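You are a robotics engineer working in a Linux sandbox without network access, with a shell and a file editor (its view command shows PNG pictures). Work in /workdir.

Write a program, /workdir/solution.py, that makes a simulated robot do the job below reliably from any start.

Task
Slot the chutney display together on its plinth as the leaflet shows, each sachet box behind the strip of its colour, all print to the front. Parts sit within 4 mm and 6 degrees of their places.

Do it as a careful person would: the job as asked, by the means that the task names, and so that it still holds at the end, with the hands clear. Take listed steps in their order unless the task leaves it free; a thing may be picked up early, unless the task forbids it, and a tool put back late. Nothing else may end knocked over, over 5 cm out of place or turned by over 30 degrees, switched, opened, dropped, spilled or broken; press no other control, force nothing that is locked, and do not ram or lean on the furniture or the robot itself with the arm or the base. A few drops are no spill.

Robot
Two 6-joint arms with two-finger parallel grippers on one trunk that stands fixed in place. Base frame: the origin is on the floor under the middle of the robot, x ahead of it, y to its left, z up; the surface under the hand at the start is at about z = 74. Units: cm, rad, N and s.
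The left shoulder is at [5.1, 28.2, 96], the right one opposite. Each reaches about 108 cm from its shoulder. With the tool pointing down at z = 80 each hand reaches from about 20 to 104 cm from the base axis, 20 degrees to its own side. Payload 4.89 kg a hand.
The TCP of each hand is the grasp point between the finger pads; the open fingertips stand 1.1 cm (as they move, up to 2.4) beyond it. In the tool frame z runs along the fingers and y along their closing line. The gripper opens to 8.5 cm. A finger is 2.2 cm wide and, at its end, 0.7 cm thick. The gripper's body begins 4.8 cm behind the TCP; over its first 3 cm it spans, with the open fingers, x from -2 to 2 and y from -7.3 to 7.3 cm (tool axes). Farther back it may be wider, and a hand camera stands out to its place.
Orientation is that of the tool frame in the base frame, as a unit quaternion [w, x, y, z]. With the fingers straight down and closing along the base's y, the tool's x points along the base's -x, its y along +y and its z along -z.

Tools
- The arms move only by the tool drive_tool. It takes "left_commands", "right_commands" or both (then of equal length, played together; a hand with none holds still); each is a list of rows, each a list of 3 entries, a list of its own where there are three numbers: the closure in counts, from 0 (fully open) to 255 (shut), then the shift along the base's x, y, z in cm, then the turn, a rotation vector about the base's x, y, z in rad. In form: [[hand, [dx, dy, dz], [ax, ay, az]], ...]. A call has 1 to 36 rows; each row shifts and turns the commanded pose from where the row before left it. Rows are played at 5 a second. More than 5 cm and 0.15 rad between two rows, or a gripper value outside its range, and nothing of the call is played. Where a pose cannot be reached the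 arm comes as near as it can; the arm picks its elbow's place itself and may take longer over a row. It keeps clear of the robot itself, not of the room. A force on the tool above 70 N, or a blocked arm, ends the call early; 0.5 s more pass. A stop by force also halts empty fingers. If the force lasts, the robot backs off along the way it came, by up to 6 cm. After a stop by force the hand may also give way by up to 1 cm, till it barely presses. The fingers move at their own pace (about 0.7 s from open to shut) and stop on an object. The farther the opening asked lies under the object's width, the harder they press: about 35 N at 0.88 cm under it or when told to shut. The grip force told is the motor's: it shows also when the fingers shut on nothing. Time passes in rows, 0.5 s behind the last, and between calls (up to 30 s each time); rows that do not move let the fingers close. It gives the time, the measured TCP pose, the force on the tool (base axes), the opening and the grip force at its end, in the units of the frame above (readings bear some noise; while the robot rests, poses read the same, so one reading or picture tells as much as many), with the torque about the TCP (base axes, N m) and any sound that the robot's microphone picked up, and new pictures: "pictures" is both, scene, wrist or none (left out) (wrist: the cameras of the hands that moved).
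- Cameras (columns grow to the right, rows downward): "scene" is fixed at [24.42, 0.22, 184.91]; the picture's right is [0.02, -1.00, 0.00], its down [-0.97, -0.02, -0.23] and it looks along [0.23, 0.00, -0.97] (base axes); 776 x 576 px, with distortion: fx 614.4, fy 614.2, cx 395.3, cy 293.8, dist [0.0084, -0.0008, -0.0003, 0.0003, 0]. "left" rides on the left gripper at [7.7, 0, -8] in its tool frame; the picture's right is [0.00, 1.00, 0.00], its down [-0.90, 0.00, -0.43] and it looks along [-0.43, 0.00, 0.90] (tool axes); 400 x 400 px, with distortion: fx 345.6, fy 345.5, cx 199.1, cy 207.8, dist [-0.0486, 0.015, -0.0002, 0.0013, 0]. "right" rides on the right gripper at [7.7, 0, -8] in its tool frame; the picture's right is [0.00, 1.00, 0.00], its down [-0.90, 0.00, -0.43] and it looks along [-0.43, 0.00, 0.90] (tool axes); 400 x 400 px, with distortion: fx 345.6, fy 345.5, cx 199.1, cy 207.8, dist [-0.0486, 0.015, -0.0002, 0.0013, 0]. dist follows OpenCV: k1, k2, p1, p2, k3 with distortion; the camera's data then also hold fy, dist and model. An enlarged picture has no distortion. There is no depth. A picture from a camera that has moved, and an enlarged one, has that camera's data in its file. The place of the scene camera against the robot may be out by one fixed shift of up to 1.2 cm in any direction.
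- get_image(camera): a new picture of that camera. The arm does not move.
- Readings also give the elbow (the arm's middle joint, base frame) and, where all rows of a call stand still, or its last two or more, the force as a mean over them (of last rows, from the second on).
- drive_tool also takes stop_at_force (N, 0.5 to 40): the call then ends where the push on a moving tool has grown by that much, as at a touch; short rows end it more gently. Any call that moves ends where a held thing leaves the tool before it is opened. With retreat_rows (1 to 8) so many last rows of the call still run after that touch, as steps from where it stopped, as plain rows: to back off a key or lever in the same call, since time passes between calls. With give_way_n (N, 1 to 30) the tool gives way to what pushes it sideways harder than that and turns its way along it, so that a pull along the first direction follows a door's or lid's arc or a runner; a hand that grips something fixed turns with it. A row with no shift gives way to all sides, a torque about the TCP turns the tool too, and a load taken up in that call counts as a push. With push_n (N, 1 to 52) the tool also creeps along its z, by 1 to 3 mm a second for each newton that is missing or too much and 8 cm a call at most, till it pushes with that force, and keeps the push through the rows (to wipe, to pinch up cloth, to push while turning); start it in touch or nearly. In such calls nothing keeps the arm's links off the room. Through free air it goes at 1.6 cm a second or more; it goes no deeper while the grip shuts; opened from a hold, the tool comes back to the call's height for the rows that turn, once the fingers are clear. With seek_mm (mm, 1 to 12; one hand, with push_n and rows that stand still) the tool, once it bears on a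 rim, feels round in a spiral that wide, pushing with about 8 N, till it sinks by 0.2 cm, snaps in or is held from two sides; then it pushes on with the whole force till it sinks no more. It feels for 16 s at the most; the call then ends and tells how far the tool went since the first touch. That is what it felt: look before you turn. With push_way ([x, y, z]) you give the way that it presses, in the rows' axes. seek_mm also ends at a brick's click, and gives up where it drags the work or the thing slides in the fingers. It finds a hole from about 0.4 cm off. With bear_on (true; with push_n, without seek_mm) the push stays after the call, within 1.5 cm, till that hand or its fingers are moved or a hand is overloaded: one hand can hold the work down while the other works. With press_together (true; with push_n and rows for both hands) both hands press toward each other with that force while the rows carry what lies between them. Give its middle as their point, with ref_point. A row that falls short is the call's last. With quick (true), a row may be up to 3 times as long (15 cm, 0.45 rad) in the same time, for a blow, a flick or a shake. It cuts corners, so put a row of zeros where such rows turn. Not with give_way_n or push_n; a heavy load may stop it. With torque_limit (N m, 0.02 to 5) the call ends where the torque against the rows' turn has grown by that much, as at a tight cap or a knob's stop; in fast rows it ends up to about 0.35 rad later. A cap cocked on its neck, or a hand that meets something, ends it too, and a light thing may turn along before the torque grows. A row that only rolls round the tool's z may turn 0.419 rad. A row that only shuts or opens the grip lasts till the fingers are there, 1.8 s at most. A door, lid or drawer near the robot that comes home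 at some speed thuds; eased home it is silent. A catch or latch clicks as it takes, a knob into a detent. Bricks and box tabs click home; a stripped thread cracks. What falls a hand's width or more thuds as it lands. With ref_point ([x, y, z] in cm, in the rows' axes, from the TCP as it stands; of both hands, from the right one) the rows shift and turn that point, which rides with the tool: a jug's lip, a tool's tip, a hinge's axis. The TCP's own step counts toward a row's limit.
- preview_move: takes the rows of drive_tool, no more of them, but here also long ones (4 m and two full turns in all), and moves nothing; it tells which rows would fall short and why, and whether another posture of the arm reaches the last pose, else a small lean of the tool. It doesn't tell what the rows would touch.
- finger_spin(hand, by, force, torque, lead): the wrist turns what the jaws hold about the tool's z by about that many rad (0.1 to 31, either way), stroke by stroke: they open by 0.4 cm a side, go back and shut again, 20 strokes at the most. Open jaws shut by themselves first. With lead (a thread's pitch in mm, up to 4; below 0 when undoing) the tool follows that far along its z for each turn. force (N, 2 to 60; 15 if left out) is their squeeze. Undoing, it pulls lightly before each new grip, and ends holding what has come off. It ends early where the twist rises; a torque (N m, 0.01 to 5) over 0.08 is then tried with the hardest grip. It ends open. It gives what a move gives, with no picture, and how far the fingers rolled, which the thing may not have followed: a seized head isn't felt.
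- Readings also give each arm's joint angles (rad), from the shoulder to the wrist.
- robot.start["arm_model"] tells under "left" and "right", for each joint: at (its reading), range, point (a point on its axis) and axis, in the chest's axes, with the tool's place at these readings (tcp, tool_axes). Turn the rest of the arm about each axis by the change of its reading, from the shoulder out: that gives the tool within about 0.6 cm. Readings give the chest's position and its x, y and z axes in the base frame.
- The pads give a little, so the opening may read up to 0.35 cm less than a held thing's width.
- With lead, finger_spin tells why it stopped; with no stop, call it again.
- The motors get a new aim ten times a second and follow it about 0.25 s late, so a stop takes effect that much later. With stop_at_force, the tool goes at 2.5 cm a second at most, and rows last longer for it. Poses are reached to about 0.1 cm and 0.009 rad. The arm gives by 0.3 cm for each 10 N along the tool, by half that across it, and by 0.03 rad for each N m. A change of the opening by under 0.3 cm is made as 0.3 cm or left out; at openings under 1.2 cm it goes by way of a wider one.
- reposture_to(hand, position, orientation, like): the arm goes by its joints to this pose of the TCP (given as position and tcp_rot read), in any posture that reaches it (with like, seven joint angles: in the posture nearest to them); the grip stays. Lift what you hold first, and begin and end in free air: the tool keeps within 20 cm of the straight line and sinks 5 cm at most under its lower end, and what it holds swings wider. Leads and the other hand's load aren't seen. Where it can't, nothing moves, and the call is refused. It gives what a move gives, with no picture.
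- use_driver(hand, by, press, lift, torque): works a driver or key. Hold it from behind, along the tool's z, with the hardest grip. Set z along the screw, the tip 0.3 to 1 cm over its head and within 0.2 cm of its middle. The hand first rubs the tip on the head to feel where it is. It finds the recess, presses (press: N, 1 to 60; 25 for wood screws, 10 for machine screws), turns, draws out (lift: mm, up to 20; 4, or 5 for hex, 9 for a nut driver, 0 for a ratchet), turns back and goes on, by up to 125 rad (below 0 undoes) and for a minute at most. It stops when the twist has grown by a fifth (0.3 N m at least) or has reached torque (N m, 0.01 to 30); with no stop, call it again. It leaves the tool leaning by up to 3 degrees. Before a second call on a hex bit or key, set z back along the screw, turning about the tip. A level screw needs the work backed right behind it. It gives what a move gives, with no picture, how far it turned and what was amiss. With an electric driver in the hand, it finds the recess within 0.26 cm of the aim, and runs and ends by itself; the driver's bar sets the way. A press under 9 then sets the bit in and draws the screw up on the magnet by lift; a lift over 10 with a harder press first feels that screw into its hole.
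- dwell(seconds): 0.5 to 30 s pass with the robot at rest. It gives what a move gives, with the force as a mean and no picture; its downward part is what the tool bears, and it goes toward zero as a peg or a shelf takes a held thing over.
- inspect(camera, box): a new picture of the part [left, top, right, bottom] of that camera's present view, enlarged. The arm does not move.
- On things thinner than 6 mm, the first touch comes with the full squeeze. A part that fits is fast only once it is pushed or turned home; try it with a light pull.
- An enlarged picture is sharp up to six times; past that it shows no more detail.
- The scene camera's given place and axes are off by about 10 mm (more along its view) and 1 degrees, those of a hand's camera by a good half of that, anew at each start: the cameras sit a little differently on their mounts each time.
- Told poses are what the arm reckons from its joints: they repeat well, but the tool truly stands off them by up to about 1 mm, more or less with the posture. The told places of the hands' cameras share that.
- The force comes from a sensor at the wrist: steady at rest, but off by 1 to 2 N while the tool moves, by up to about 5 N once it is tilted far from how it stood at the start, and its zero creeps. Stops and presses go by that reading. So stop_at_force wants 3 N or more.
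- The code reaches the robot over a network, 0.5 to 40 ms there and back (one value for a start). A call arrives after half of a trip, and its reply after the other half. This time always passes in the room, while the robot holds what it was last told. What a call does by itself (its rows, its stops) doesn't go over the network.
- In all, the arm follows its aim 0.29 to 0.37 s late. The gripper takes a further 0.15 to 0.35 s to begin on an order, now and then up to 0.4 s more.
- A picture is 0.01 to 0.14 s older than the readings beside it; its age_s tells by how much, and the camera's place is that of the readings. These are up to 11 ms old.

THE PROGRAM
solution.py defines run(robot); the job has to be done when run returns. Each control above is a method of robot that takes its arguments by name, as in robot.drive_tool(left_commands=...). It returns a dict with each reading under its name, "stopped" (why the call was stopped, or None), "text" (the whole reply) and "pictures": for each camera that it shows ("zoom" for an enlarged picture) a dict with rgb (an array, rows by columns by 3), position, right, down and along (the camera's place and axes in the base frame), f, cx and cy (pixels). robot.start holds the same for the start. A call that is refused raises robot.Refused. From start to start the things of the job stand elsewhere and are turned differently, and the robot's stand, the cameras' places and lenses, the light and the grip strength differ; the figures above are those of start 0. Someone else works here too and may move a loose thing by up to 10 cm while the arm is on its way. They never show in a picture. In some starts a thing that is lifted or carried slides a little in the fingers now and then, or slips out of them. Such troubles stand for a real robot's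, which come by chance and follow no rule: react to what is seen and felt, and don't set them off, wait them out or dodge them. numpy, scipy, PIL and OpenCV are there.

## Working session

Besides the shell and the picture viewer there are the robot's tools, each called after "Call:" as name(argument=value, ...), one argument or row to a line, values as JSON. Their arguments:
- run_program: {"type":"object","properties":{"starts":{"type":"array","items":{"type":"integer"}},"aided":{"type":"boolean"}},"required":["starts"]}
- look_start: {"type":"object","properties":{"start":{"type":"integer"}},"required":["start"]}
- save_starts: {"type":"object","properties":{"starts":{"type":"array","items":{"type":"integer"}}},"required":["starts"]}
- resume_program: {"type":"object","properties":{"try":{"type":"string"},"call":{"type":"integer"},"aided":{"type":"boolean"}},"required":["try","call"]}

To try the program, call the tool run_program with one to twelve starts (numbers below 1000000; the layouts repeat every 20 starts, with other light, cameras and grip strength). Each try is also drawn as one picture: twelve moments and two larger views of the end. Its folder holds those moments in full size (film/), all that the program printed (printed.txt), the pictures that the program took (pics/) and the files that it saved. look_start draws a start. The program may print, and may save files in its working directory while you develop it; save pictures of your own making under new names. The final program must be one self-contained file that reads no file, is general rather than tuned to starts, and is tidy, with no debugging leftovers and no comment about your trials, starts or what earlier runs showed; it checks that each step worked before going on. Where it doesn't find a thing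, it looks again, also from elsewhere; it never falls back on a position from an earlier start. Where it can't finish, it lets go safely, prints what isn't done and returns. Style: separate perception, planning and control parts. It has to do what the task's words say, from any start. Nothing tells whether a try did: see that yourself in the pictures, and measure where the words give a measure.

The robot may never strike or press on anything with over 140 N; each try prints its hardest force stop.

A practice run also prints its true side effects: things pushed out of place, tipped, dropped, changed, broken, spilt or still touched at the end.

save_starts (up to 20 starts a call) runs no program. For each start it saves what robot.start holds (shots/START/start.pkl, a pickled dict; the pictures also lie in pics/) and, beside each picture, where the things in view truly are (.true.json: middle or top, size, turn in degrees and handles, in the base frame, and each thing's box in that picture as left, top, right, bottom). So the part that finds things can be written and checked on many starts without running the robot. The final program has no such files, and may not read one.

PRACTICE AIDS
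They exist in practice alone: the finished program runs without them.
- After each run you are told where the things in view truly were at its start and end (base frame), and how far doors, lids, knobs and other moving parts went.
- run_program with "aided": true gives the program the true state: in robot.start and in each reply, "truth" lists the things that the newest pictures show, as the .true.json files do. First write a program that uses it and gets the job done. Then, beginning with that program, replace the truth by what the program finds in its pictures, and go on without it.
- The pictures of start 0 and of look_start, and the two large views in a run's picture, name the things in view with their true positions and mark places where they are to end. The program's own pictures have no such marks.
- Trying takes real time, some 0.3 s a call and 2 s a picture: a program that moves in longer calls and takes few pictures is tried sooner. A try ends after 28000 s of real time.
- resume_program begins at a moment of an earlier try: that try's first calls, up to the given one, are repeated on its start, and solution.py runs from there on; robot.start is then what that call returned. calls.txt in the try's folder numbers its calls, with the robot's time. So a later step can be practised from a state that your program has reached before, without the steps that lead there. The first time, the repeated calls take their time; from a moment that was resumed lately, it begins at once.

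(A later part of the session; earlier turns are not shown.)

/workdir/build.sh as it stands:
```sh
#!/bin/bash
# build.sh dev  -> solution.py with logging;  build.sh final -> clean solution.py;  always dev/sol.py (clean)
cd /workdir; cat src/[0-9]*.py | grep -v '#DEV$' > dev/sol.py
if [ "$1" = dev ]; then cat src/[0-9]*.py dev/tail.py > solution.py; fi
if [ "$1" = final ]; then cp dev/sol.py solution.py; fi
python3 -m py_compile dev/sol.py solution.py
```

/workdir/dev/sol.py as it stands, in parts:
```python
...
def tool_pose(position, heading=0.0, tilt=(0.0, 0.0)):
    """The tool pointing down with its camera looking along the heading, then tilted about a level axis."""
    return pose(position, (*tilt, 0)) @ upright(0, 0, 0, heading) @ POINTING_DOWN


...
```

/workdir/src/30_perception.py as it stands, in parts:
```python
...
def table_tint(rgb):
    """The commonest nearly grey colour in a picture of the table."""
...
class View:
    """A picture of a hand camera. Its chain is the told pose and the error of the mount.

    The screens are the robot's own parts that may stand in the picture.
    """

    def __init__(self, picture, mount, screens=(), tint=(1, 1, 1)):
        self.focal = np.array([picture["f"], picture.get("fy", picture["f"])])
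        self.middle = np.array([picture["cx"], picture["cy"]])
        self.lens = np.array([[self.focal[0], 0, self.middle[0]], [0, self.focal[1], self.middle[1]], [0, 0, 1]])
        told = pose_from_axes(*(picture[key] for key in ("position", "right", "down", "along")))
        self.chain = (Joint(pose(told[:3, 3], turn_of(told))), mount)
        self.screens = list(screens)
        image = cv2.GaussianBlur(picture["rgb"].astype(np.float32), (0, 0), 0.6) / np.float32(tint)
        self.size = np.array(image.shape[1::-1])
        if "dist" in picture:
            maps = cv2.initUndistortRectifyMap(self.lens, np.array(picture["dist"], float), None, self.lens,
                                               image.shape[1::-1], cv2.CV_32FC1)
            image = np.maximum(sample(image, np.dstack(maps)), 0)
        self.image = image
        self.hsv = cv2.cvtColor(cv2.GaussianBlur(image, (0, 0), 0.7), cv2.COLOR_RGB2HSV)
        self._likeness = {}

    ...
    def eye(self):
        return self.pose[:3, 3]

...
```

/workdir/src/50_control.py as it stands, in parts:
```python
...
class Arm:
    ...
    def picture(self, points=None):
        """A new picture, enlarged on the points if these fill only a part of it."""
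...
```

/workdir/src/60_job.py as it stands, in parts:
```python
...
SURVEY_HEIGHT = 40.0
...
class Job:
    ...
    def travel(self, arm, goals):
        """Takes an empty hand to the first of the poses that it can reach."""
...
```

```bash
cd /workdir && cat src/40_planning.py src/50_control.py
```

```text
# ======================================================================================
# Planning
# ======================================================================================

FULLY_OPEN = 8.53
POINTING_DOWN = pose(turn=(0, np.pi, 0))
CAMERA_PLACE = np.array([7.7, 0.0, -8.0])
CAMERA_SLANT = np.radians(25.5)  # between the camera's line of sight and the fingers
CAMERA = Shape([block((6.3, 10.5), (-2.0, 2.0), (-12.0, -6.8))], spacing=1.0)
STAND_SLOT_DEPTH, STAND_SLOT_PLAY = 1.4, 0.15


def finger_reach(opening):
    """How far the fingertips stand beyond the TCP."""
    return np.interp(opening, (3.5, 4.6, 5.8, FULLY_OPEN), (2.4, 2.25, 2.0, 1.2))


@functools.lru_cache(maxsize=None)
def gripper_shape(opening):
    """The gripper in the tool frame."""
    pad, tip = opening / 2, finger_reach(opening)
    knuckle, level = min(6.4 + 0.3 * pad, 7.2), -6.0 - 0.6 * pad
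    finger = np.array([(pad, tip), (pad + 0.65, tip), (pad + 0.7, tip - 0.55), (pad + 1.3, tip - 0.7),
                       (pad + 1.3, tip - 3.6), (pad, tip - 3.6)])
    link = np.array([(pad, tip - 3.6), (pad + 1.3, tip - 3.6), (pad + 3.0, tip - 4.3), (knuckle, level),
                     (knuckle, level - 0.8), (3.5, -9.5), (0.4, -8.0)])
    prisms = [Prism(outline * (side, 1), 0, -half, half)
              for outline, half in ((finger, 1.1), (link, 1.95)) for side in (1, -1)]
    return Shape(prisms + [block((-2, 2), (-3, 3), (-7.5, -4.8)), block((-3.8, 3.8), (-4.3, 4.3), (-26, -7.5))])


def tool_pose(position, heading=0.0, tilt=(0.0, 0.0)):
    """The tool pointing down with its camera looking along the heading, then tilted about a level axis."""
    return pose(position, (*tilt, 0)) @ upright(0, 0, 0, heading) @ POINTING_DOWN


def tool_angles(T):
    """The heading and the tilt of a tool pose, as one array."""
    axis = np.cross(-UP, T[:3, 2])
    tilt = axis / max(np.linalg.norm(axis), 1e-9) * np.arccos(np.clip(-T[2, 2], -1, 1))
    return np.r_[yaw_of(pose(turn=-tilt) @ T @ POINTING_DOWN), tilt[:2]]


def viewpoint(target, heading, slant, distance, floor):
    """The tool pose whose camera looks at the target, slanted from the vertical along the heading.

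    It stands farther off than the distance where the fingers would else be lower than the floor.
    """
    across = np.array([np.sin(heading), -np.cos(heading)])
    T = tool_pose((0, 0, 0), heading, across * (slant - CAMERA_SLANT))
    sight = np.array([np.sin(slant) * np.cos(heading), np.sin(slant) * np.sin(heading), -np.cos(slant)])
    from_camera = -T[:3, :3] @ CAMERA_PLACE
    distance = max(distance, (floor + 2 - target[2] - from_camera[2]) / np.cos(slant))
    return shifted(T, target - distance * sight + from_camera)


def inspection_poses(body, floor):
    """Tool poses that show a part's top and one of its long faces, best first."""
    heading = wrap(2 * yaw_of(body.pose) + np.pi) / 2
    choices = ((0, 22), (0, 16), (0, -20), (40, 25), (-40, 25), (90, 10), (-90, 10))
    return [viewpoint(body.centre, heading + np.radians(turn), np.radians(slant), 34, floor) for turn, slant in choices]


def watching_poses(side, part, place, plinth_yaw, floor):
    """Tool poses from which the arm on this side sees a part go into its place, best first."""
    target = apply(place, part.kind.shape.centre * (1, 1, 0.6)) + 0.5 * part.kind.entry * UP
    slant = np.radians(58 if part.kind in (HEADERS, FLAGS) else 50)
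    angles = (72, 85, 95) if part.kind is RIBS else (48, 60, 72, 85)
    return [viewpoint(target, plinth_yaw + np.pi / 2 - side * np.radians(angle), slant, distance, floor)
            for distance in (42, 48) for angle in angles]


@dataclass
class Grasp:
    tool: np.ndarray     # the tool's pose
    in_hand: np.ndarray  # the part's pose in the tool frame once it is gripped
    opening: float
    room: float = 0.0    # between the hand and the nearest other part


def grip_pose(kind, camera_end):
    """The tool's pose in the part's frame, with the camera over its +x (1) or -x (-1) end."""
    x, y, z = kind.grip
    position = (x * camera_end if x < 0 else x, y, z + finger_reach(kind.width))
    return pose_from_axes(position, (camera_end, 0, 0), (0, -camera_end, 0), -UP)


def leaning_in_stand(angle):
    """How a board moves when it is leaned against the rim of its slot in the stand."""
    rim = np.array([0, -np.sign(angle) * BOARD / 2, STAND_SLOT_DEPTH])
    return pose(rim + (0, -np.sign(angle) * STAND_SLOT_PLAY, 0), (angle, 0, 0)) @ pose(-rim)


def room_for_hand(tool, opening, obstacles):
    shapes = (gripper_shape(opening), CAMERA)
    return min([gap(shape, tool, body.shape, body.pose) for body in obstacles for shape in shapes], default=np.inf)


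def plan_grasps(kind, body, place, obstacles, side):
    """Ways for the arm on this side to take the body from above and set it at the place, best first.

    Of those with room enough, the plainest comes first, with the camera away from the other arm.
    """
    still = np.eye(4)
    if kind is BOXES:
        ways = [(3.9, still, 0.0)] + [(3.3, still, aside) for aside in (0.0, -0.1, 0.1)]
    elif kind is STRIPS:
        ways = [(3.0, leaning_in_stand(np.radians(angle)), 0.0) for angle in (0, 9, -9)]
    else:
        ways = [(round(kind.width + (1.3 if kind is TREADS else 2.2), 1), still, 0.0)]
    rated = []
    for rank, (opening, lean, aside) in enumerate(ways):
        for end in (1, -1):
            grip = grip_pose(kind, end)
            tool = body.pose @ lean @ pose((0, aside, 0)) @ grip
            if max(abs(tool_angles(T)[0]) for T in (tool, place @ grip)) < np.radians(160):
                grasp = Grasp(tool, inverse(grip), opening, room_for_hand(tool, opening, obstacles))
                inward = side * (place @ grip)[1, 0] < -0.5
                rated.append(((-min(grasp.room, 0.45), rank, inward), grasp))
    return [grasp for _, grasp in sorted(rated, key=lambda entry: entry[0])]


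def highest_near(start, end, radius, obstacles):
    """The highest point of the obstacles within a radius of a level path."""
    way = end[:2] - start[:2]
    highest = -np.inf
    for body in obstacles:
        points = apply(body.pose, body.shape.points)
        share = np.clip((points[:, :2] - start[:2]) @ way / max(way @ way, 1e-9), 0, 1)
        near = np.linalg.norm(points[:, :2] - start[:2] - share[:, None] * way, axis=1) < radius
        highest = points[near, 2].max(initial=highest)
    return highest


def route(start, goal, height):
    """Poses that lead up to the height, across, and down to the goal."""
    height = max(height, start[2, 3], goal[2, 3])
    return [raised(start, height - start[2, 3]), raised(goal, height - goal[2, 3]), goal]


def steps_between(start, goal, pace, turn):
    """Tool poses from start to goal, at most `pace` and `turn` apart; the heading never passes the wrist's limit."""
    a, b = (np.r_[T[:3, 3], tool_angles(T)] for T in (start, goal))
    count = int(np.ceil(max(np.linalg.norm((b - a)[:3]) / pace, np.linalg.norm((b - a)[3:]) / turn) - 1e-6))
    return [tool_pose(p[:3], p[3], p[4:]) for p in np.linspace(a, b, count + 1)[1:]]


def cramped(point):
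    """Whether the point lies so near under a shoulder that a hand cannot come straight down on it."""
    return np.hypot(point[0] - 6, abs(point[1]) - 42) < 27


# ======================================================================================
# Control
# ======================================================================================

TRAVEL, CARRY, APPROACH, CREEP = 4.5, 3.0, 0.5, 0.25  # cm a row
COUNTS_PER_CM = 255 / FULLY_OPEN
MOST_ROWS = 36


class Setback(Exception):
    """A step did not work out."""


class Arm:
    """One arm with its gripper and its camera. Both arms share the dict of readings."""

    def __init__(self, robot, readings, name):
        self.robot, self.readings, self.name = robot, readings, name
        self.side = 1 if name == "left" else -1
        self.aim = self.pose
        self.closure = 0
        self.mount = Joint(np.eye(4))
        self.tint = np.ones(3)
        self.first_view = View(robot.start["pictures"][name], self.mount)
        self.first_pose = self.pose

    @property
    def pose(self):
        w, x, y, z = self.readings[f"{self.name}_tcp_rot"]
        return pose(self.readings[f"{self.name}_position"], Rotation.from_quat([x, y, z, w]).as_rotvec())

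    @property
    def width(self):
        return self.readings[f"{self.name}_width"]

    def holds(self, width):
        """Whether the fingers press on something this wide."""
        return self.readings[f"{self.name}_grip_force"] > 4 and -min(0.45, 0.6 * width) < self.width - width < 0.3

    def _rows(self, goals, pace, turn):
        rows, last = [], self.aim
        for goal in goals:
            for step in steps_between(last, goal, pace, turn):
                rows.append([self.closure, (step - last)[:3, 3].tolist(), turn_of(step @ inverse(last)).tolist()])
                last = step
        return rows, last

    def _still(self, count):
        return [[self.closure, [0, 0, 0], [0, 0, 0]]] * count

    def _play(self, rows, **options):
        for first in range(0, len(rows), MOST_ROWS):
            reply = self.robot.drive_tool(**{f"{self.name}_commands": rows[first:first + MOST_ROWS]}, **options)
            self.readings.update(reply)
            if reply["stopped"]:
                log(self.name, "stopped:", reply["stopped"], reply[f"{self.name}_position"], reply[f"{self.name}_contact_force"], self.width)  #DEV
                return False
        return True

    def can_reach(self, goals):
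        rows, _ = self._rows(goals, pace=60, turn=0.8)
        return not rows or "short" not in self.robot.preview_move(**{f"{self.name}_commands": rows})["text"]

    def move(self, goals, pace=TRAVEL, guard=None):
        """Goes through the poses, stopping at a touch of `guard` N. Returns whether it got to the last."""
        rows, last = self._rows(goals, pace, turn=0.12)
        if not rows:
            return True
        finished = self._play(rows + self._still(2), **({"stop_at_force": guard} if guard else {}))
        miss = difference(last, self.pose)
        shift, turn = np.linalg.norm(miss[:3]), np.linalg.norm(miss[3:])
        # The aim is kept apart from the readings, which show it rounded, unless the two have parted.
        self.aim = (last if turn < 0.03 else self.pose).copy()
        self.aim[:3, 3] = (last if finished and shift < 0.6 else self.pose)[:3, 3]
        return finished and shift < 0.6 and turn < 0.03

    def go(self, goals, pace=TRAVEL):
        """A move through free air, which has to arrive."""
        if not self.move(goals, pace):
            raise Setback(f"the {self.name} arm did not get where it was sent")

    def recentre(self):
        """Takes up the readings as the aim where they lie farther from it than rounding explains."""
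        astray = np.abs(self.pose[:3, 3] - self.aim[:3, 3]) > 0.1
        if astray.any(): log("recentre", self.pose[:3, 3] - self.aim[:3, 3])  #DEV
        self.aim[:3, 3] = np.where(astray, self.pose[:3, 3], self.aim[:3, 3])

    def set_opening(self, opening):
        closure = int(np.clip(round((FULLY_OPEN - opening) * COUNTS_PER_CM), 0, 255))
        if closure != self.closure:
            self.closure = closure
            self._play(self._still(2))

    def outline(self):
        """The gripper as a body that may hide things."""
        return Body(gripper_shape(round(max(self.width, 0), 1)), None, Joint(self.pose))

    def picture(self, points=None):
        """A new picture, enlarged on the points if these fill only a part of it."""
        if points is not None:
            pixels = self.first_view.project(apply(self.first_pose @ inverse(self.pose), points))
            size = self.first_view.size
            half = max(np.ptp(pixels, axis=0).max() / 2 + 18, 70)
            if half < 0.43 * size.min():
                middle = np.clip((pixels.min(0) + pixels.max(0)) / 2, half, size - half)
                box = [int(value) for value in np.r_[middle - half, middle + half]]
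                return self.robot.inspect(camera=self.name, box=box)["pictures"]["zoom"]
        return self.robot.get_image(camera=self.name)["pictures"][self.name]
```

```bash
cd /workdir && cat src/60_job.py dev/tail.py
```

```text
# ======================================================================================
# The job
# ======================================================================================

TABLE_GUESS = 74.0
CLEAR_HEIGHT = 24.0   # over the table: an empty hand travels at least this high
SURVEY_HEIGHT = 40.0
SURVEY_SPOTS = ((44, -5), (36, -32), (36, 30), (54, -40), (56, 30), (26, -5), (26, 26), (70, 34),
                (66, -28), (26, -35), (44, 10), (62, 0), (44, -52), (44, 48))
CALIBRATION_VIEWS = ((0, 25, 42), (0, 2, 34), (-70, 24, 37), (40, 24, 37), (-25, 42, 42))  # heading, slant, distance
HOVER = 1.5
NUDGES = ((0, 0), (0, 0), (0.12, 0), (-0.12, 0), (0, -0.12), (0, 0.12))

# How far things may be from where they are expected: three shifts and three turns.
PLINTH_PLAY = (0.25, 0.25, 0.15, 0.0005, 0.0005, 0.008)
RIB_PLAY = (0.04, 0.03, 0.02, 0.012, 0.001, 0.002)
SEATED_PLAY = (0.15, 0.1, 0.03, 0.015, 0.002, 0.008)
UNSEATED_PLAY = (0.4, 0.4, 0.4, 0.04, 0.04, 0.04)
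OWN_VIEW_PLAY = (0.02, 0.02, 0.04, 0.0005, 0.0005, 0.0005)
OTHER_VIEW_PLAY = (0.12, 0.12, 0.12, 0.002, 0.002, 0.002)


class Job:
    """What is known of the table, and the steps that build the display."""

    def __init__(self, robot):
        readings = dict(robot.start)
        self.left, self.right = (Arm(robot, readings, name) for name in ("left", "right"))
        self.plinth = None
        self.loose = []
        self.placed = {}

    # ---- What stands where ----

    @property
    def table(self):
        return self.plinth.pose[2, 3] if self.plinth else TABLE_GUESS

    @property
    def display(self):
        return ([self.plinth] if self.plinth else []) + list(self.placed.values())

    @property
    def scene(self):
        return self.display + self.loose

    @property
    def floor(self):
        """The height under which a looking hand does not go."""
        return max([self.table + CLEAR_HEIGHT] + [body.corners[:, 2].max() + 2 for body in self.scene])

    def loose_like(self, part):
        return [body for body in self.loose if body.shape is part.kind.shape and body.colour == part.colour]

    def missing(self):
        """For each sort of part that is still needed but not located, one such part and their number."""
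        needed = {}
        for part in PARTS:
            if part not in self.placed:
                needed.setdefault((part.kind, part.colour), []).append(part)
        counts = [(parts[0], len(parts) - len(self.loose_like(parts[0]))) for parts in needed.values()]
        return [(part, count) for part, count in counts if count > 0]

    def place_of(self, part):
        """Where the part belongs now: what the ribs carry goes with their lean."""
        shift = np.zeros(3)
        if part.kind not in (RIBS, FLAGS):
            _, y, z = part.place[:3, 3]
            for rib in PARTS[:3]:
                point = np.array([rib.place[0, 3], y, z + part.kind.entry])
                shift += (apply(self.placed[rib].chain[1].T @ inverse(rib.place), point) - point) * (1, 1, 0) / 3
        return self.plinth.pose @ shifted(part.place, shift)

    # ---- Getting about ----

    def other(self, arm):
        return self.right if arm is self.left else self.left

    def path_to(self, arm, goal):
        top = highest_near(arm.aim[:3, 3], goal[:3, 3], 12, self.scene)
        return route(arm.aim, goal, max(self.table + CLEAR_HEIGHT, top + 2) + 3)

    def travel(self, arm, goals):
        """Takes an empty hand to the first of the poses that it can reach."""
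        for goal in goals:
            if np.allclose(goal, arm.aim, atol=0.02):
                return
            self.make_room(self.other(arm), goal, 19)
            path = self.path_to(arm, goal)
            if arm.can_reach(path):
                return arm.go(path)
        raise Setback(f"the {arm.name} arm cannot reach")

    def park(self, arm):
        arm.go(self.path_to(arm, tool_pose((42, 46 * arm.side, self.table + SURVEY_HEIGHT))))

    def make_room(self, arm, spot, distance=34):
        """Parks the arm if it is near the spot or beyond it."""
        offset = arm.aim[:2, 3] - spot[:2, 3]
        if np.linalg.norm(offset) < distance or offset[1] * arm.side < 0:
            self.park(arm)

    def look(self, arm, points=None):
        other = self.other(arm)
        screens = [arm.outline(), other.outline(), Body(CAMERA, None, Joint(other.pose))]
        return View(arm.picture(points), arm.mount, screens, arm.tint)

    def survey_views(self):
        """Yields views of the table from one spot after the other."""
        for x, y in SURVEY_SPOTS:
            arm = self.left if y > 0 else self.right
            goal = tool_pose((x, y, self.table + SURVEY_HEIGHT))
            self.make_room(self.other(arm), goal, 28)
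            if arm.can_reach(self.path_to(arm, goal)):
                self.travel(arm, [goal])
                arm.set_opening(FULLY_OPEN)
                yield self.look(arm)

    # ---- Finding things ----

    def set_up(self):
        """Finds the plinth and calibrates both hand cameras on it."""
        for arm in (self.left, self.right):
            self.travel(arm, [tool_pose((44, 22 * arm.side, self.table + SURVEY_HEIGHT))])
            arm.tint = table_tint(arm.picture()["rgb"])
        for view in self.survey_views():
            self.plinth = find_plinth(view, TABLE_GUESS)
            if self.plinth and all(self.calibrate(arm) for arm in (self.right, self.left)):
                return
            self.plinth = None
        raise Setback("the plinth was not found")

    def calibrate(self, arm):
        self.make_room(self.other(arm), self.plinth.pose, 45)
        views = []
        for heading, slant, distance in CALIBRATION_VIEWS:
            target = apply(self.plinth.pose, (0, 0, PLINTH_TOP))
            self.travel(arm, [viewpoint(target, np.radians(heading * arm.side + turn), np.radians(slant), distance,
                                        self.floor) for turn in (0, 20, -20, 45, -45)])
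            views.append(self.look(arm))
        face_plinth_forward(views[1], self.plinth)
        arm.mount.T = np.eye(4)
        ok = calibrate(views, arm.mount, self.plinth)  #DEV
        log("calibrated", arm.name, ok, difference(np.eye(4), arm.mount.T), show(self.plinth)); return ok  #DEV
        return calibrate(views, arm.mount, self.plinth)

    def search(self, view):
        """Adds the missing parts that the view shows to the loose ones."""
        kinds = [(part.kind.shape, part.colour, upright(0, 0, self.table + part.kind.rest), count)
                 for part, count in self.missing()]
        self.loose += find(view, kinds, self.scene)
        log("search: missing", [(p.name, n) for p, n in self.missing()])  #DEV

    def survey(self, part=None):
        """Looks over the table till this part, or else every part, is located."""
        for view in self.survey_views():
            self.search(view)
            if not self.missing() or (part and self.loose_like(part)):
                return

    def inspect(self, arm, body):
        """Looks at a loose part afresh and measures it. Returns the view, or None if the part has gone."""
        arm.set_opening(FULLY_OPEN)
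        self.make_room(self.other(arm), body.pose)
        self.travel(arm, inspection_poses(body, self.floor))
        near = [other for other in self.loose if np.linalg.norm(other.centre - body.centre) < 9]
        view = self.look(arm, np.vstack([other.corners for other in near]))
        found = refit([view], near, self.scene, (12, 8, 5, 3, 2))
        log("inspect", show(body), body in found, len(found), len(near))  #DEV
        if body not in found:
            self.loose.remove(body)
            self.search(self.look(arm))
            return None
        if body.shape.print_area and not face_print_forward(view, body, self.scene):
            raise Setback("its print could not be made out")
        return view

    # ---- Picking up ----

    def choose(self, part):
        """The arm and the loose body to use for this part."""
        if not self.loose_like(part):
            self.survey(part)
        if not self.loose_like(part):
            raise Setback("it was not found")
        body = min(self.loose_like(part), key=lambda body: (cramped(body.centre), body.centre[0]))
        beside = body.centre[1] - self.plinth.centre[1]
        middle = abs(beside) < 17
        return (self.left if (body.centre[1] > 5 if middle else beside > 0) else self.right), body

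    def grasp_for(self, arm, part, body):
        """The best grasp of the body that the arm can reach, with the pose above it."""
        obstacles = [other for other in self.scene if other is not body]
        for grasp in plan_grasps(part.kind, body, self.place_of(part), obstacles, arm.side):
            depth = body.shape.upper[2] - part.kind.grip[2] if part.kind is not RIBS else 4.0
            above = raised(grasp.tool, depth + 2.5)
            if grasp.room > 0.05 and arm.can_reach(self.path_to(arm, above) + [grasp.tool]):
                return grasp, above
        raise Setback("no grasp of it has room and is in reach")

    def pick(self, arm, part, body):
        """Grips the body and lifts it clear. Returns it as a body that rides with the tool."""
        kind = part.kind
        wide = self.inspect(arm, body)
        if wide is None:
            raise Setback("it was no longer where it had been seen")
        grasp, above = self.grasp_for(arm, part, body)
        arm.set_opening(grasp.opening)
        self.travel(arm, [above])
        near = [other for other in self.loose if np.linalg.norm(other.centre - body.centre) < 9]
        if body not in refit([wide, self.look(arm)], near, self.scene, (6, 4, 3, 2)):
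            raise Setback("it was no longer where it had been seen")
        grasp, above = self.grasp_for(arm, part, body)
        log("grasp", show(body), "opening", grasp.opening, "room %.2f" % grasp.room, np.degrees(tool_angles(grasp.tool)))  #DEV
        arm.set_opening(grasp.opening)
        arm.recentre()
        arm.go([above])
        if not arm.move([grasp.tool], APPROACH, guard=6):
            raise Setback("the fingers touched something on the way down")
        arm.set_opening(kind.width - kind.squeeze)
        log("gripped", arm.width, arm.readings[f"{arm.name}_grip_force"], arm.readings[f"{arm.name}_contact_force"])  #DEV
        if not arm.holds(kind.width):
            raise Setback("the fingers did not close on it")
        self.loose.remove(body)
        out = arm.aim @ pose((0, 0, -3))
        arm.move([out], APPROACH, guard=25)
        if not arm.holds(kind.width):
            raise Setback("it slipped out of the fingers")
        slide = (0.5, 0.03, 0.5, 0.03 if kind is TREADS else 0.008, 0.05, 0.005)
        return Body(body.shape, body.colour, Joint(arm.pose), Joint(np.eye(4), slide), Joint(grasp.in_hand))

    # ---- Setting down ----

    def watch(self, arm, part):
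        """Sends the free arm to where it sees the part's place."""
        arm.set_opening(FULLY_OPEN)
        self.travel(arm, self.posts(arm, part))

    def posts(self, arm, part):
        return watching_poses(arm.side, part, self.place_of(part), yaw_of(self.plinth.pose), self.floor)

    def measure(self, arm, body, own_view=True):
        """Fits the display and one more body to both cameras' views. Returns whether the body is borne out."""
        watcher = self.other(arm)
        region = np.vstack([body.corners, self.plinth.corners])
        views = [self.look(watcher, region)] + ([self.look(arm)] if own_view else [])
        fit(views[:1], [body], self.scene, (22, 14, 9))
        self.plinth.chain[0].loosen(PLINTH_PLAY)
        for view, play in zip(views, (OTHER_VIEW_PLAY, OWN_VIEW_PLAY)):
            view.chain[0].loosen(play)
        matches = fit(views, self.display + [body], self.loose, (7, 5, 3, 2, 2))
        dump("measure", views, matches); log("   support", ["%.2f/%d" % support(matches, b, v) for b in (body, self.plinth) for v in views], "slip", pose6(body.chain[1].T if len(body.chain) > 2 else inverse(body.chain[1].prior) @ body.chain[1].T), "plinth", pose6(inverse(self.plinth.chain[0].prior) @ self.plinth.pose), "view", pose6(inverse(views[0].chain[0].prior) @ views[0].chain[0].T)[:22])  #DEV
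        if support(matches, self.plinth, views[0])[0] < 0.45:
            raise Setback("the plinth is no longer where it was")
        return confirmed(views[:1], matches, body, self.scene)

    def carry(self, arm, part, held):
        """Brings the held part over its place."""
        in_hand = inverse(held.chain[0].T) @ held.pose
        goal = raised(self.place_of(part), part.kind.entry + HOVER) @ inverse(in_hand)
        corners = apply(goal @ in_hand, held.shape.corners) - goal[:3, 3]
        top = highest_near(arm.aim[:3, 3], goal[:3, 3], np.linalg.norm(corners[:, :2], axis=1).max() + 3, self.scene)
        path = route(arm.aim, goal, max(top + 2.5, self.table + 22) - corners[:, 2].min())
        arm.move(path[:2], CARRY)
        if arm.holds(part.kind.width):
            arm.move([raised(goal, 2)], CARRY)
        if not arm.holds(part.kind.width):
            raise Setback("it slipped out of the fingers")
        arm.move([goal], APPROACH, guard=6)

    def line_up(self, arm, part, held, nudge):
        """Corrects the held part's pose till it hangs straight over its place. Returns the tool's pose for the seat."""
        for _ in range(4):
            held.chain[0].T = arm.pose
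            if not arm.holds(part.kind.width):
                raise Setback("it slipped out of the fingers")
            if not self.measure(arm, held):
                raise Setback("it could not be seen in the hand")
            place = self.place_of(part) @ pose((*nudge, 0))
            hover = raised(place, part.kind.entry + HOVER)
            miss = difference(hover, held.pose)
            in_hand = inverse(arm.pose) @ held.pose
            log("line up", part.name, pose6(inverse(hover) @ held.pose), "ribs", (inverse(self.plinth.pose @ part.place) @ self.place_of(part))[:2, 3])  #DEV
            arm.recentre()
            arm.move([hover @ inverse(in_hand)], APPROACH, guard=6)
            if np.linalg.norm(miss[:3]) < 0.5 and np.linalg.norm(miss[3:]) < 0.025:
                # What the tool's turn is out by, through rounding, is made up for at the part's foot.
                seat = arm.aim.copy()
                seat[:3, 3] = arm.pose[:3, 3] + (place - arm.pose @ in_hand)[:3, 3]
                return seat
        raise Setback("it could not be lined up with its place")

    def seat(self, arm, part, held):
        """Lowers the held part into its place, trying again where it catches."""
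        kind = part.kind
        for nudge in NUDGES:
            seat = self.line_up(arm, part, held, nudge)
            hover = raised(seat, kind.entry + HOVER)
            arm.move([hover, raised(seat, kind.entry + 0.5)], APPROACH, guard=6)
            arm.move([raised(seat, -0.1)], CREEP, guard=kind.push)
            log("lowered", part.name, "%.2f" % (arm.pose[2, 3] - seat[2, 3]), arm.readings[f"{arm.name}_contact_force"], arm.readings[f"{arm.name}_wrist_torque"])  #DEV
            if not arm.holds(kind.width):
                raise Setback("it slipped out of the fingers")
            held.chain[0].T = arm.pose
            if arm.pose[2, 3] - seat[2, 3] < 0.3 and self.measure(arm, held, own_view=False):
                log("seated?", pose6(inverse(self.place_of(part)) @ held.pose))  #DEV
                if sits(held, self.place_of(part)):
                    return
            arm.move([raised(arm.aim, hover[2, 3] - arm.aim[2, 3])], APPROACH, guard=25)
        raise Setback("it would not go into its place")

    def let_go(self, arm, part):
        """Opens the fingers, backs off and checks that the part sits in its place."""
        kind = part.kind
        arm.set_opening(kind.width + (0.4 if kind is BOXES else 0.9))
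        arm.move([raised(arm.aim, kind.shape.upper[2] - kind.grip[2] + 3)], APPROACH, guard=8)
        body = Body(kind.shape, part.colour, self.plinth.chain[0], Joint(part.place, UNSEATED_PLAY))
        if not self.measure(arm, body):
            raise Setback("it was not in its place after letting go")
        log("PLACED", part.name, pose6(inverse(self.place_of(part)) @ body.pose))  #DEV
        if not sits(body, self.place_of(part)):
            self.loose.append(Body(body.shape, body.colour, Joint(body.pose)))
            raise Setback("it did not sit right after letting go")
        body.chain[1].spread = np.array(RIB_PLAY if kind is RIBS else SEATED_PLAY)
        self.placed[part] = body

    # ---- The whole ----

    def install(self, part):
        arm, body = self.choose(part)
        watcher = self.other(arm)
        if np.linalg.norm(self.posts(watcher, part)[0][:2, 3] - body.centre[:2]) > 36:
            self.make_room(arm, self.posts(watcher, part)[0], 19)
            self.watch(watcher, part)
        held = self.pick(arm, part, body)
        self.carry(arm, part, held)
        self.watch(watcher, part)
        self.seat(arm, part, held)
        self.let_go(arm, part)

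    def build(self):
        self.set_up()
        self.survey()
        for part in PARTS:
            for attempt in range(4):
                try:
                    self.install(part)
                    break
                except Setback as setback:
                    log("SETBACK", part.name, setback)  #DEV
                    trouble(self, part, setback)  #DEV
                    pass
            else:
                raise Setback(f"{part.name}")


def run(robot):
    job = Job(robot)
    try:
        job.build()
        for arm in (job.left, job.right):
            job.park(arm)
        print("The display is built.")
    except Setback as setback:
        print("Not done:", setback)


# ---- dev only ----
import pickle, time, traceback
np.set_printoptions(precision=2, suppress=True, linewidth=200)
_LOG = []; _N = [0]; _JOB = [None]
def log(*a):
    t = _JOB[0].left.readings.get('time', 0) if _JOB[0] else 0
    with open('log.txt', 'a') as f: print('%5.0f' % t, *a, file=f)
def pose6(T):
    d = difference(np.eye(4), T); return '[%5.2f %5.2f %5.2f | %5.2f %5.2f %5.2f]' % (*d[:3], *np.degrees(d[3:]))
def show(b):
    return '%s %s yaw %.1f tilt %.1f' % (b.colour, b.centre, np.degrees(yaw_of(b.pose)), np.degrees(np.arccos(min(1, b.pose[2, 2]))))
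def dump(name, views, matches):
    ims = []
    for view in views:
        im = np.clip(view.image * min(2.0, 120 / view.image.mean()), 0, 255).astype(np.uint8)[:, :, ::-1]
        s = 1.6; im = cv2.resize(im, None, fx=s, fy=s, interpolation=cv2.INTER_CUBIC)
        for m in matches:
            if m.view is view and m.count:
                for p, o in zip(view.project(apply(m.body.pose, m.local)), m.found & (abs(m.misfit()) < 1.2)):
                    cv2.circle(im, tuple(np.round(((p + 0.5) * s - 0.5) * 4).astype(int).tolist()), 4, (255, 255, 0) if o else (255, 0, 255), -1, cv2.LINE_AA, 2)
        ims.append(im)
    _N[0] += 1; cv2.imwrite('d%03d.jpg' % _N[0], np.hstack(ims)); log('   dump', _N[0], name)
def trouble(job, part, setback):
    print('%.0f SETBACK' % job.left.readings['time'], part.name, setback)
    arm = [a for a in (job.left, job.right) if a.holds(part.kind.width)]
    if STOP_AT_SETBACK and ('slipped' in str(setback) or arm):
        job.left.robot.get_image(camera='scene'); job.look(job.left); job.look(job.right); raise SystemExit
STOP_AT_SETBACK = True
_init = Job.__init__
def _init2(self, robot):
    _init(self, robot); _JOB[0] = self
Job.__init__ = _init2
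_run = run
def run(robot):
    try: _run(robot)
    except SystemExit: pass
    except Exception: print(traceback.format_exc()[-900:])
```

```bash
cd /workdir && python3 - <<'EOF'
import re
def sub(path, old, new, cnt=1):
    s = open(path).read()
    assert s.count(old) >= 1, (path, old)
    open(path, 'w').write(s.replace(old, new, cnt))
sub('src/30_perception.py', '''    The screens are the robot's own parts that may stand in the picture.
    """

    def __init__(self, picture, mount, screens=(), tint=(1, 1, 1)):''', '''    The screens are the robot's own parts that may stand in the picture. Without a tint, the
    camera's colour cast is taken from the picture itself.
    """

    def __init__(self, picture, mount, screens=(), tint=None):''')
sub('src/30_perception.py', '''        image = cv2.GaussianBlur(picture["rgb"].astype(np.float32), (0, 0), 0.6) / np.float32(tint)
''', '''        self.tint = table_tint(picture["rgb"]) if tint is None else tint
        image = cv2.GaussianBlur(picture["rgb"].astype(np.float32), (0, 0), 0.6) / np.float32(self.tint)
''')
sub('src/50_control.py', "self.tint = np.ones(3)", "self.tint = None")
sub('src/60_job.py', '''            self.travel(arm, [tool_pose((44, 22 * arm.side, self.table + SURVEY_HEIGHT))])
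            arm.tint = table_tint(arm.picture()["rgb"])
''', '''            self.travel(arm, [tool_pose((44, 22 * arm.side, self.table + SURVEY_HEIGHT))])
''')
sub('src/60_job.py', '''        arm.mount.T = np.eye(4)
        ok =''', '''        arm.mount.T = np.eye(4)
        arm.tint = np.median([view.tint for view in views], axis=0)
        ok =''')
EOF
./build.sh dev; grep -n "415\|did not" runs/010_start0/log.txt | head; sed -n 1,60p runs/010_start0/log.txt | cut -c1-220
```

```text
118:  415 SETBACK lowest tread the right arm did not get where it was sent
   24 calibrated right True [-0.06 -0.01  2.   -0.   -0.01  0.01] maroon [53.87  3.97 75.31] yaw -90.9 tilt 0.0
   45 calibrated left True [0.19 0.56 1.29 0.01 0.   0.01] maroon [53.77  3.94 75.18] yaw -90.9 tilt 0.0
   52 search: missing [('left rib', 3), ('lowest tread', 3), ('orange strip', 1), ('green strip', 1), ('purple strip', 1), ('header', 1), ('flag', 1)]
   59 search: missing [('left rib', 3), ('lowest tread', 3), ('orange strip', 1), ('green strip', 1), ('purple strip', 1), ('header', 1)]
   65 search: missing [('left rib', 2), ('lowest tread', 3)]
   73 search: missing [('left rib', 2), ('lowest tread', 3)]
   76 search: missing [('lowest tread', 3)]
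   81 search: missing [('lowest tread', 3)]
   85 search: missing [('lowest tread', 3)]
   88 search: missing [('lowest tread', 3)]
   92 search: missing [('lowest tread', 3)]
   96 search: missing [('lowest tread', 3)]
  100 search: missing [('lowest tread', 3)]
  107 search: missing [('lowest tread', 3)]
  111 search: missing [('lowest tread', 3)]
  113 search: missing [('lowest tread', 3)]
  120    dump 1 refit
  120    support ['0.97/168/1.00', '0.83/202/1.00', '0.89/235/1.00']
  120 inspect gold [62.27 39.12 84.03] yaw -79.4 tilt 1.0 True 3 3
  126    dump 2 refit
  126    support ['0.97/168/1.00', '0.56/53/0.33', '0.84/205/0.90', '0.90/129/1.00', '0.88/232/1.00', '0.97/113/1.00']
  126 grasp gold [62.25 39.12 84.07] yaw -79.4 tilt 1.0 opening 2.7 room 0.71 [-79.41  -0.15  -0.96]
  126 recentre [-0.08  0.19 -0.02]
  133 gripped 0.52 31.9 [-0.7, -0.5, 0.1]
  144    dump 3 measure
  144    support ['0.93/195', '0.85/64', '0.91/241', '0.94/111'] slip [ 0.06 -0.01  0.07 |  0.02  0.30  0.06] plinth [ 0.00 -0.02  0.05 |  0.00  0.00  0.03] view [ 0.05 -0.05 -0.02 | -
  144 line up left rib [-0.10  0.01 -0.12 | -0.02  0.09 -0.25] ribs [0. 0.]
  150 lowered left rib 0.02 [-1.2, 0.6, 4.0] [0.02, 0.05, 0.05]
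  150    dump 4 measure
  150    support ['0.92/139', '0.85/208'] slip [-0.00  0.00  0.07 | -0.13  0.23  0.01] plinth [-0.02  0.08  0.02 |  0.00 -0.00  0.01] view [ 0.01 -0.02 -0.00 |  
  150 seated? [-0.02  0.02 -0.00 |  0.12  0.02 -0.21]
  157    dump 5 measure
  157    support ['0.90/198', '0.94/119', '0.85/209', '0.84/152'] slip [-0.01  0.03 -0.00 | -0.03  0.02 -0.09] plinth [-0.05 -0.02 -0.00 |  0.00  0.00  0.01] view [ 0.07 -0.05  0.01 |  
  157 PLACED left rib [-0.01  0.03 -0.00 | -0.03  0.02 -0.09]
  163    dump 6 refit
  163    support ['0.86/227/1.00', '0.84/204/1.00']
  163 inspect gold [67.18 39.98 84.04] yaw -79.5 tilt 1.0 True 2 2
  169    dump 7 refit
  169    support ['0.85/224/1.00', '0.96/111/1.00', '0.84/204/0.96', '0.93/135/1.00']
  169 grasp gold [67.17 39.98 84.04] yaw -79.5 tilt 0.9 opening 2.7 room 0.72 [-79.47  -0.24  -0.89]
  169 recentre [-0.03  0.06 -0.12]
  176 gripped 0.52 32.6 [-0.5, -1.0, 0.0]
  187    dump 8 measure
  187    support ['0.92/201', '0.91/68', '0.92/244', '0.84/110'] slip [-0.08  0.01  0.10 | -0.00  0.66  0.11] plinth [ 0.03  0.04 -0.00 | -0.00 -0.00 -0.00] view [ 0.00 -0.06 -0.04 | -
  187 line up middle rib [-0.10 -0.00  0.02 | -0.12  0.55 -0.07] ribs [0. 0.]
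  193 lowered middle rib 0.01 [0.0, -0.1, 1.2] [0.01, 0.16, 0.02]
  193    dump 9 measure
  193    support ['0.94/158', '0.80/195'] slip [-0.10  0.00  0.09 | -0.09  0.66 -0.05] plinth [-0.01  0.03  0.05 | -0.00 -0.00 -0.04] view [-0.00 -0.05 -0.02 | -
  193 seated? [ 0.02 -0.01 -0.03 | -0.02  0.10  0.12]
  200    dump 10 measure
  200    support ['0.88/202', '0.92/121', '0.78/190', '0.80/149'] slip [ 0.03  0.00 -0.01 | -0.09  0.05  0.03] plinth [-0.07 -0.02 -0.00 | -0.00 -0.00 -0.03] view [ 0.05 -0.06 -0.01 | -
  200 PLACED middle rib [ 0.03  0.00 -0.01 | -0.09  0.05  0.03]
  206    dump 11 refit
  206    support ['0.92/243/1.00']
  206 inspect gold [72.09 40.9  84.06] yaw -79.5 tilt 1.0 True 1 1
  213    dump 12 refit
  213    support ['0.90/240/1.00', '0.97/116/1.00']
  213 grasp gold [72.07 40.89 84.07] yaw -79.5 tilt 0.9 opening 2.7 room 3.08 [-79.46  -0.24  -0.9 ]
  220 gripped 0.52 32.5 [-0.8, -0.7, 0.4]
  231    dump 13 measure
```

```bash
cd /workdir && grep -n "" runs/010_start0/calls.txt | awk -F: '{print $2 $3 $4}' | awk '$0 ~ /41[0-9]\./' | cut -c1-400 | head; ls runs/010_start0 | head -30
```

```text
368 410.1 s preview_move
369 410.1 s preview_move
370 412.1 s drive_tool
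371 412.1 s get_image
372 412.7 s preview_move
373 412.7 s preview_move
374 414.7 s drive_tool
calls.txt
d001.jpg
d002.jpg
d003.jpg
d004.jpg
d005.jpg
d006.jpg
d007.jpg
d008.jpg
d009.jpg
d010.jpg
d011.jpg
d012.jpg
d013.jpg
d014.jpg
d015.jpg
film
film.png
log.txt
pics
printed.txt
solution.py
```

```bash
cd /workdir && sed -n 60,125p runs/010_start0/log.txt | cut -c1-120 | tail -32; sed -n 360,385p runs/010_start0/calls.txt
```

```text
  311 search: missing [('lowest tread', 3)]
  314 search: missing [('lowest tread', 3)]
  317 search: missing [('lowest tread', 3)]
  320 search: missing [('lowest tread', 3)]
  323 search: missing [('lowest tread', 3)]
  327 search: missing [('lowest tread', 3)]
  331 search: missing [('lowest tread', 3)]
  335 search: missing [('lowest tread', 3)]
  338 search: missing [('lowest tread', 3)]
  346 search: missing [('lowest tread', 3)]
  350 search: missing [('lowest tread', 3)]
  352 search: missing [('lowest tread', 3)]
  352 SETBACK lowest tread it was not found
  355 search: missing [('lowest tread', 3)]
  358 search: missing [('lowest tread', 3)]
  362 search: missing [('lowest tread', 3)]
  364 search: missing [('lowest tread', 3)]
  367 search: missing [('lowest tread', 3)]
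  371 search: missing [('lowest tread', 3)]
  374 search: missing [('lowest tread', 3)]
  378 search: missing [('lowest tread', 3)]
  382 search: missing [('lowest tread', 3)]
  385 search: missing [('lowest tread', 3)]
  389 search: missing [('lowest tread', 3)]
  396 search: missing [('lowest tread', 3)]
  400 search: missing [('lowest tread', 3)]
  402 search: missing [('lowest tread', 3)]
  402 SETBACK lowest tread it was not found
  406 search: missing [('lowest tread', 3)]
  409 search: missing [('lowest tread', 3)]
  412 search: missing [('lowest tread', 3)]
  415 SETBACK lowest tread the right arm did not get where it was sent
360 402.6 s preview_move
361 402.6 s preview_move
362 405.8 s drive_tool
363 405.8 s get_image
364 406.6 s preview_move
365 406.6 s preview_move
366 409.0 s drive_tool
367 409.0 s get_image
368 410.1 s preview_move
369 410.1 s preview_move
370 412.1 s drive_tool
371 412.1 s get_image
372 412.7 s preview_move
373 412.7 s preview_move
374 414.7 s drive_tool
```

Call:
run_program(
  starts=[0],
)

```text
start 0: the program ran to its end; ended at 321 s after 242 calls; force stops 0; side effects: none; picture: runs/011_start0/film.png
truly, at the start (base frame, cm): display plinth middle [53.8, 4.0, 75.2], turned -91.0 degrees; stepped rib middle [62.3, 39.2, 84.0], turned -80.0 degrees; stepped rib middle [67.2, 40.1, 84.0], turned -80.0 degrees; stepped rib middle [72.1, 40.9, 84.0], turned -80.0 degrees; display tread middle [36.8, -25.5, 75.6], turned -93.0 degrees; orange front strip middle [47.5, 36.5, 77.6], turned -80.0 degrees; mango sachet box middle [63.1, -20.5, 76.8], turned -91.0 degrees; display tread middle [45.1, -25.8, 75.6], turned -93.0 degrees; green front strip middle [52.4, 37.4, 77.6], turned -80.0 degrees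; mint sachet box middle [38.5, 1.6, 76.8], turned -94.0 degrees; display tread middle [53.3, -26.2, 75.6], turned -93.0 degrees; purple front strip middle [42.6, 35.6, 77.6], turned -80.0 degrees; date sachet box middle [67.5, -22.0, 76.8], turned -90.0 degrees; red header board middle [57.3, 38.3, 81.1], turned -80.0 degrees; star flag middle [60.8, -35.6, 85.2], turned -88.0 degrees; leaflet middle [79.4, -18.0, 87.3], turned -90.0 degrees
truly, at the end (base frame, cm): display plinth middle [53.8, 4.0, 75.2], turned -91.0 degrees; stepped rib middle [53.9, 11.5, 83.9], turned -1.0 degrees; stepped rib middle [53.8, 4.0, 83.9], turned -1.0 degrees; stepped rib middle [53.7, -3.5, 83.9], turned -1.0 degrees; display tread middle [36.8, -25.5, 75.6], turned -93.0 degrees; orange front strip middle [47.5, 36.5, 77.6], turned -80.0 degrees; mango sachet box middle [63.1, -20.5, 76.8], turned -91.0 degrees; display tread middle [45.1, -25.8, 75.6], turned -93.0 degrees; green front strip middle [52.4, 37.4, 77.6], turned -80.0 degrees; mint sachet box middle [38.5, 1.6, 76.8], turned -94.0 degrees; display tread middle [53.3, -26.2, 75.6], turned -93.0 degrees; purple front strip middle [42.6, 35.6, 77.6], turned -80.0 degrees; date sachet box middle [67.5, -22.0, 76.8], turned -90.0 degrees; red header board middle [57.3, 38.3, 81.1], turned -80.0 degrees; star flag middle [60.8, -35.6, 85.2], turned -88.0 degrees; tread rest middle [45.1, -25.8, 74.7], turned -93.0 degrees
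281 SETBACK lowest tread it was no longer where it had been seen
294 SETBACK lowest tread it was no longer where it had been seen
307 SETBACK lowest tread it was no longer where it had been seen
321 SETBACK lowest tread it was no longer where it had been seen
Not done: lowest tread
```

```bash
cd /workdir && grep -n "" runs/011_start0/log.txt | sed -n '3,12p;50,90p' | cut -c1-200; ls runs/011_start0
```

```text
3:   52 search: missing [('left rib', 3), ('lowest tread', 3), ('orange strip', 1), ('green strip', 1), ('purple strip', 1), ('header', 1), ('flag', 1)]
4:   60 search: missing [('left rib', 3), ('orange strip', 1), ('green strip', 1), ('purple strip', 1), ('header', 1)]
5:   67 search: missing [('left rib', 2)]
6:   73 search: missing [('left rib', 2)]
7:   75 search: missing []
8:   82    dump 1 refit
9:   82    support ['0.97/170/1.00', '0.83/203/1.00', '0.87/231/1.00']
10:   82 inspect gold [62.24 39.1  84.04] yaw -79.4 tilt 1.1 True 3 3
11:   88    dump 2 refit
12:   88    support ['0.98/171/1.00', '0.56/53/0.37', '0.84/205/0.97', '0.91/135/1.00', '0.86/227/1.00', '0.93/115/1.00']
50:  146    support ['0.94/150', '0.87/215'] slip [-0.04  0.00 -0.03 | -0.13  2.09  0.14] plinth [-0.01  0.02  0.02 |  0.00 -0.00 -0.10] view [-0.00 -0.03 -0.01 | -
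51:  146 seated? [-0.04  0.03 -0.02 | -0.29  0.18  0.17]
52:  153    dump 11 measure
53:  153    support ['0.89/197', '0.96/114', '0.92/227', '0.87/145'] slip [-0.03  0.01 -0.01 | -0.16  0.04 -0.03] plinth [-0.03 -0.01  0.00 |  0.00 -0.00 -0.03] view [ 0.03 -0.04 -0.00 |  
54:  153 PLACED left rib [-0.03  0.01 -0.01 | -0.16  0.04 -0.03]
55:  160    dump 12 refit
56:  160    support ['0.88/234/1.00', '0.85/208/1.00']
57:  160 inspect gold [67.18 40.02 84.02] yaw -79.5 tilt 1.0 True 2 2
58:  166    dump 13 refit
59:  166    support ['0.86/230/1.00', '0.96/114/1.00', '0.84/204/0.96', '0.94/137/1.00']
60:  166 grasp gold [67.16 40.02 84.04] yaw -79.5 tilt 0.9 opening 2.7 room 0.71 [-79.51  -0.21  -0.87]
61:  172 gripped 0.49 33.1 [-0.2, -0.8, 0.2]
62:  184    dump 14 measure
63:  184    support ['0.95/200', '0.85/64', '0.97/253', '0.82/106'] slip [ 0.00 -0.00 -0.06 |  0.01  0.48  0.13] plinth [ 0.03  0.05 -0.05 | -0.00 -0.00  0.09] view [-0.00 -0.08 -0.01 | -
64:  184 line up middle rib [-0.16 -0.03  0.02 | -0.09  0.17 -0.54] ribs [0. 0.]
65:  184 recentre [-0.07 -0.05 -0.11]
66:  190 lowered middle rib 0.02 [0.3, 0.0, 2.9] [0.04, -0.03, 0.03]
67:  190    dump 15 measure
68:  190    support ['0.95/153', '0.81/198'] slip [-0.06 -0.00 -0.06 | -0.06  0.71  0.08] plinth [-0.03  0.04  0.06 | -0.00 -0.00 -0.11] view [ 0.01 -0.04  0.02 |  
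69:  190 seated? [ 0.01 -0.01 -0.04 |  0.09  0.17  0.19]
70:  197    dump 16 measure
71:  197    support ['0.89/204', '0.94/121', '0.85/209', '0.85/159'] slip [ 0.00  0.01 -0.01 | -0.06  0.01 -0.06] plinth [-0.03 -0.02 -0.01 | -0.00  0.00  0.00] view [ 0.02 -0.08  0.01 |  
72:  197 PLACED middle rib [ 0.00  0.01 -0.01 | -0.06  0.01 -0.06]
73:  204    dump 17 refit
74:  204    support ['0.91/240/1.00']
75:  204 inspect gold [72.12 40.87 84.06] yaw -79.5 tilt 1.0 True 1 1
76:  210    dump 18 refit
77:  210    support ['0.87/231/1.00', '0.91/108/1.00']
78:  210 grasp gold [72.1  40.87 84.08] yaw -79.5 tilt 0.9 opening 2.7 room 3.10 [-79.52  -0.26  -0.87]
79:  217 gripped 0.52 32.9 [0.1, -0.8, 0.4]
80:  228    dump 19 measure
81:  228    support ['0.97/212', '0.81/61', '0.89/176', '0.76/65'] slip [ 0.03 -0.01  0.08 |  0.06  0.41  0.14] plinth [-0.01  0.02 -0.03 | -0.00  0.00 -0.02] view [ 0.01 -0.06  0.01 |  
82:  228 line up right rib [-0.19 -0.02 -0.08 |  0.08  0.68 -0.41] ribs [0. 0.]
83:  233 left stopped: stopped in row 9 (left hand): the force on the tool changed by as much as was asked; the commanded pose now lies on the row's line, as far along as the tool got [57.35, -3.63, 8
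84:  233 lowered right rib 1.30 [1.0, -0.6, -0.5] [0.01, -0.13, 0.06]
85:  235    dump 20 measure
86:  235    support ['0.94/208', '0.87/65', '0.90/179', '0.79/67'] slip [-0.02  0.03  0.09 | -0.08  2.80  0.09] plinth [-0.02 -0.03  0.02 | -0.00 -0.00 -0.00] view [ 0.06 -0.05  0.01 |  
87:  235 line up right rib [-0.18  0.05  0.14 |  0.23  2.37 -0.24] ribs [0. 0.]
88:  237    dump 21 measure
89:  237    support ['0.96/217', '0.85/64', '0.88/173', '0.76/65'] slip [-0.03  0.01  0.08 | -0.11  2.85  0.10] plinth [-0.02 -0.00  0.00 |  0.00  0.00  0.00] view [ 0.05 -0.04  0.02 |  
90:  237 line up right rib [-0.10 -0.05  0.08 | -0.18  0.13 -0.25] ribs [0. 0.]
calls.txt
d001.jpg
d002.jpg
d003.jpg
d004.jpg
d005.jpg
d006.jpg
d007.jpg
d008.jpg
d009.jpg
d010.jpg
d011.jpg
d012.jpg
d013.jpg
d014.jpg
d015.jpg
d016.jpg
d017.jpg
d018.jpg
d019.jpg
d020.jpg
d021.jpg
d022.jpg
d023.jpg
d024.jpg
d025.jpg
d026.jpg
d027.jpg
d028.jpg
d029.jpg
d030.jpg
d031.jpg
d032.jpg
d033.jpg
d034.jpg
film
film.png
log.txt
pics
printed.txt
solution.py
```

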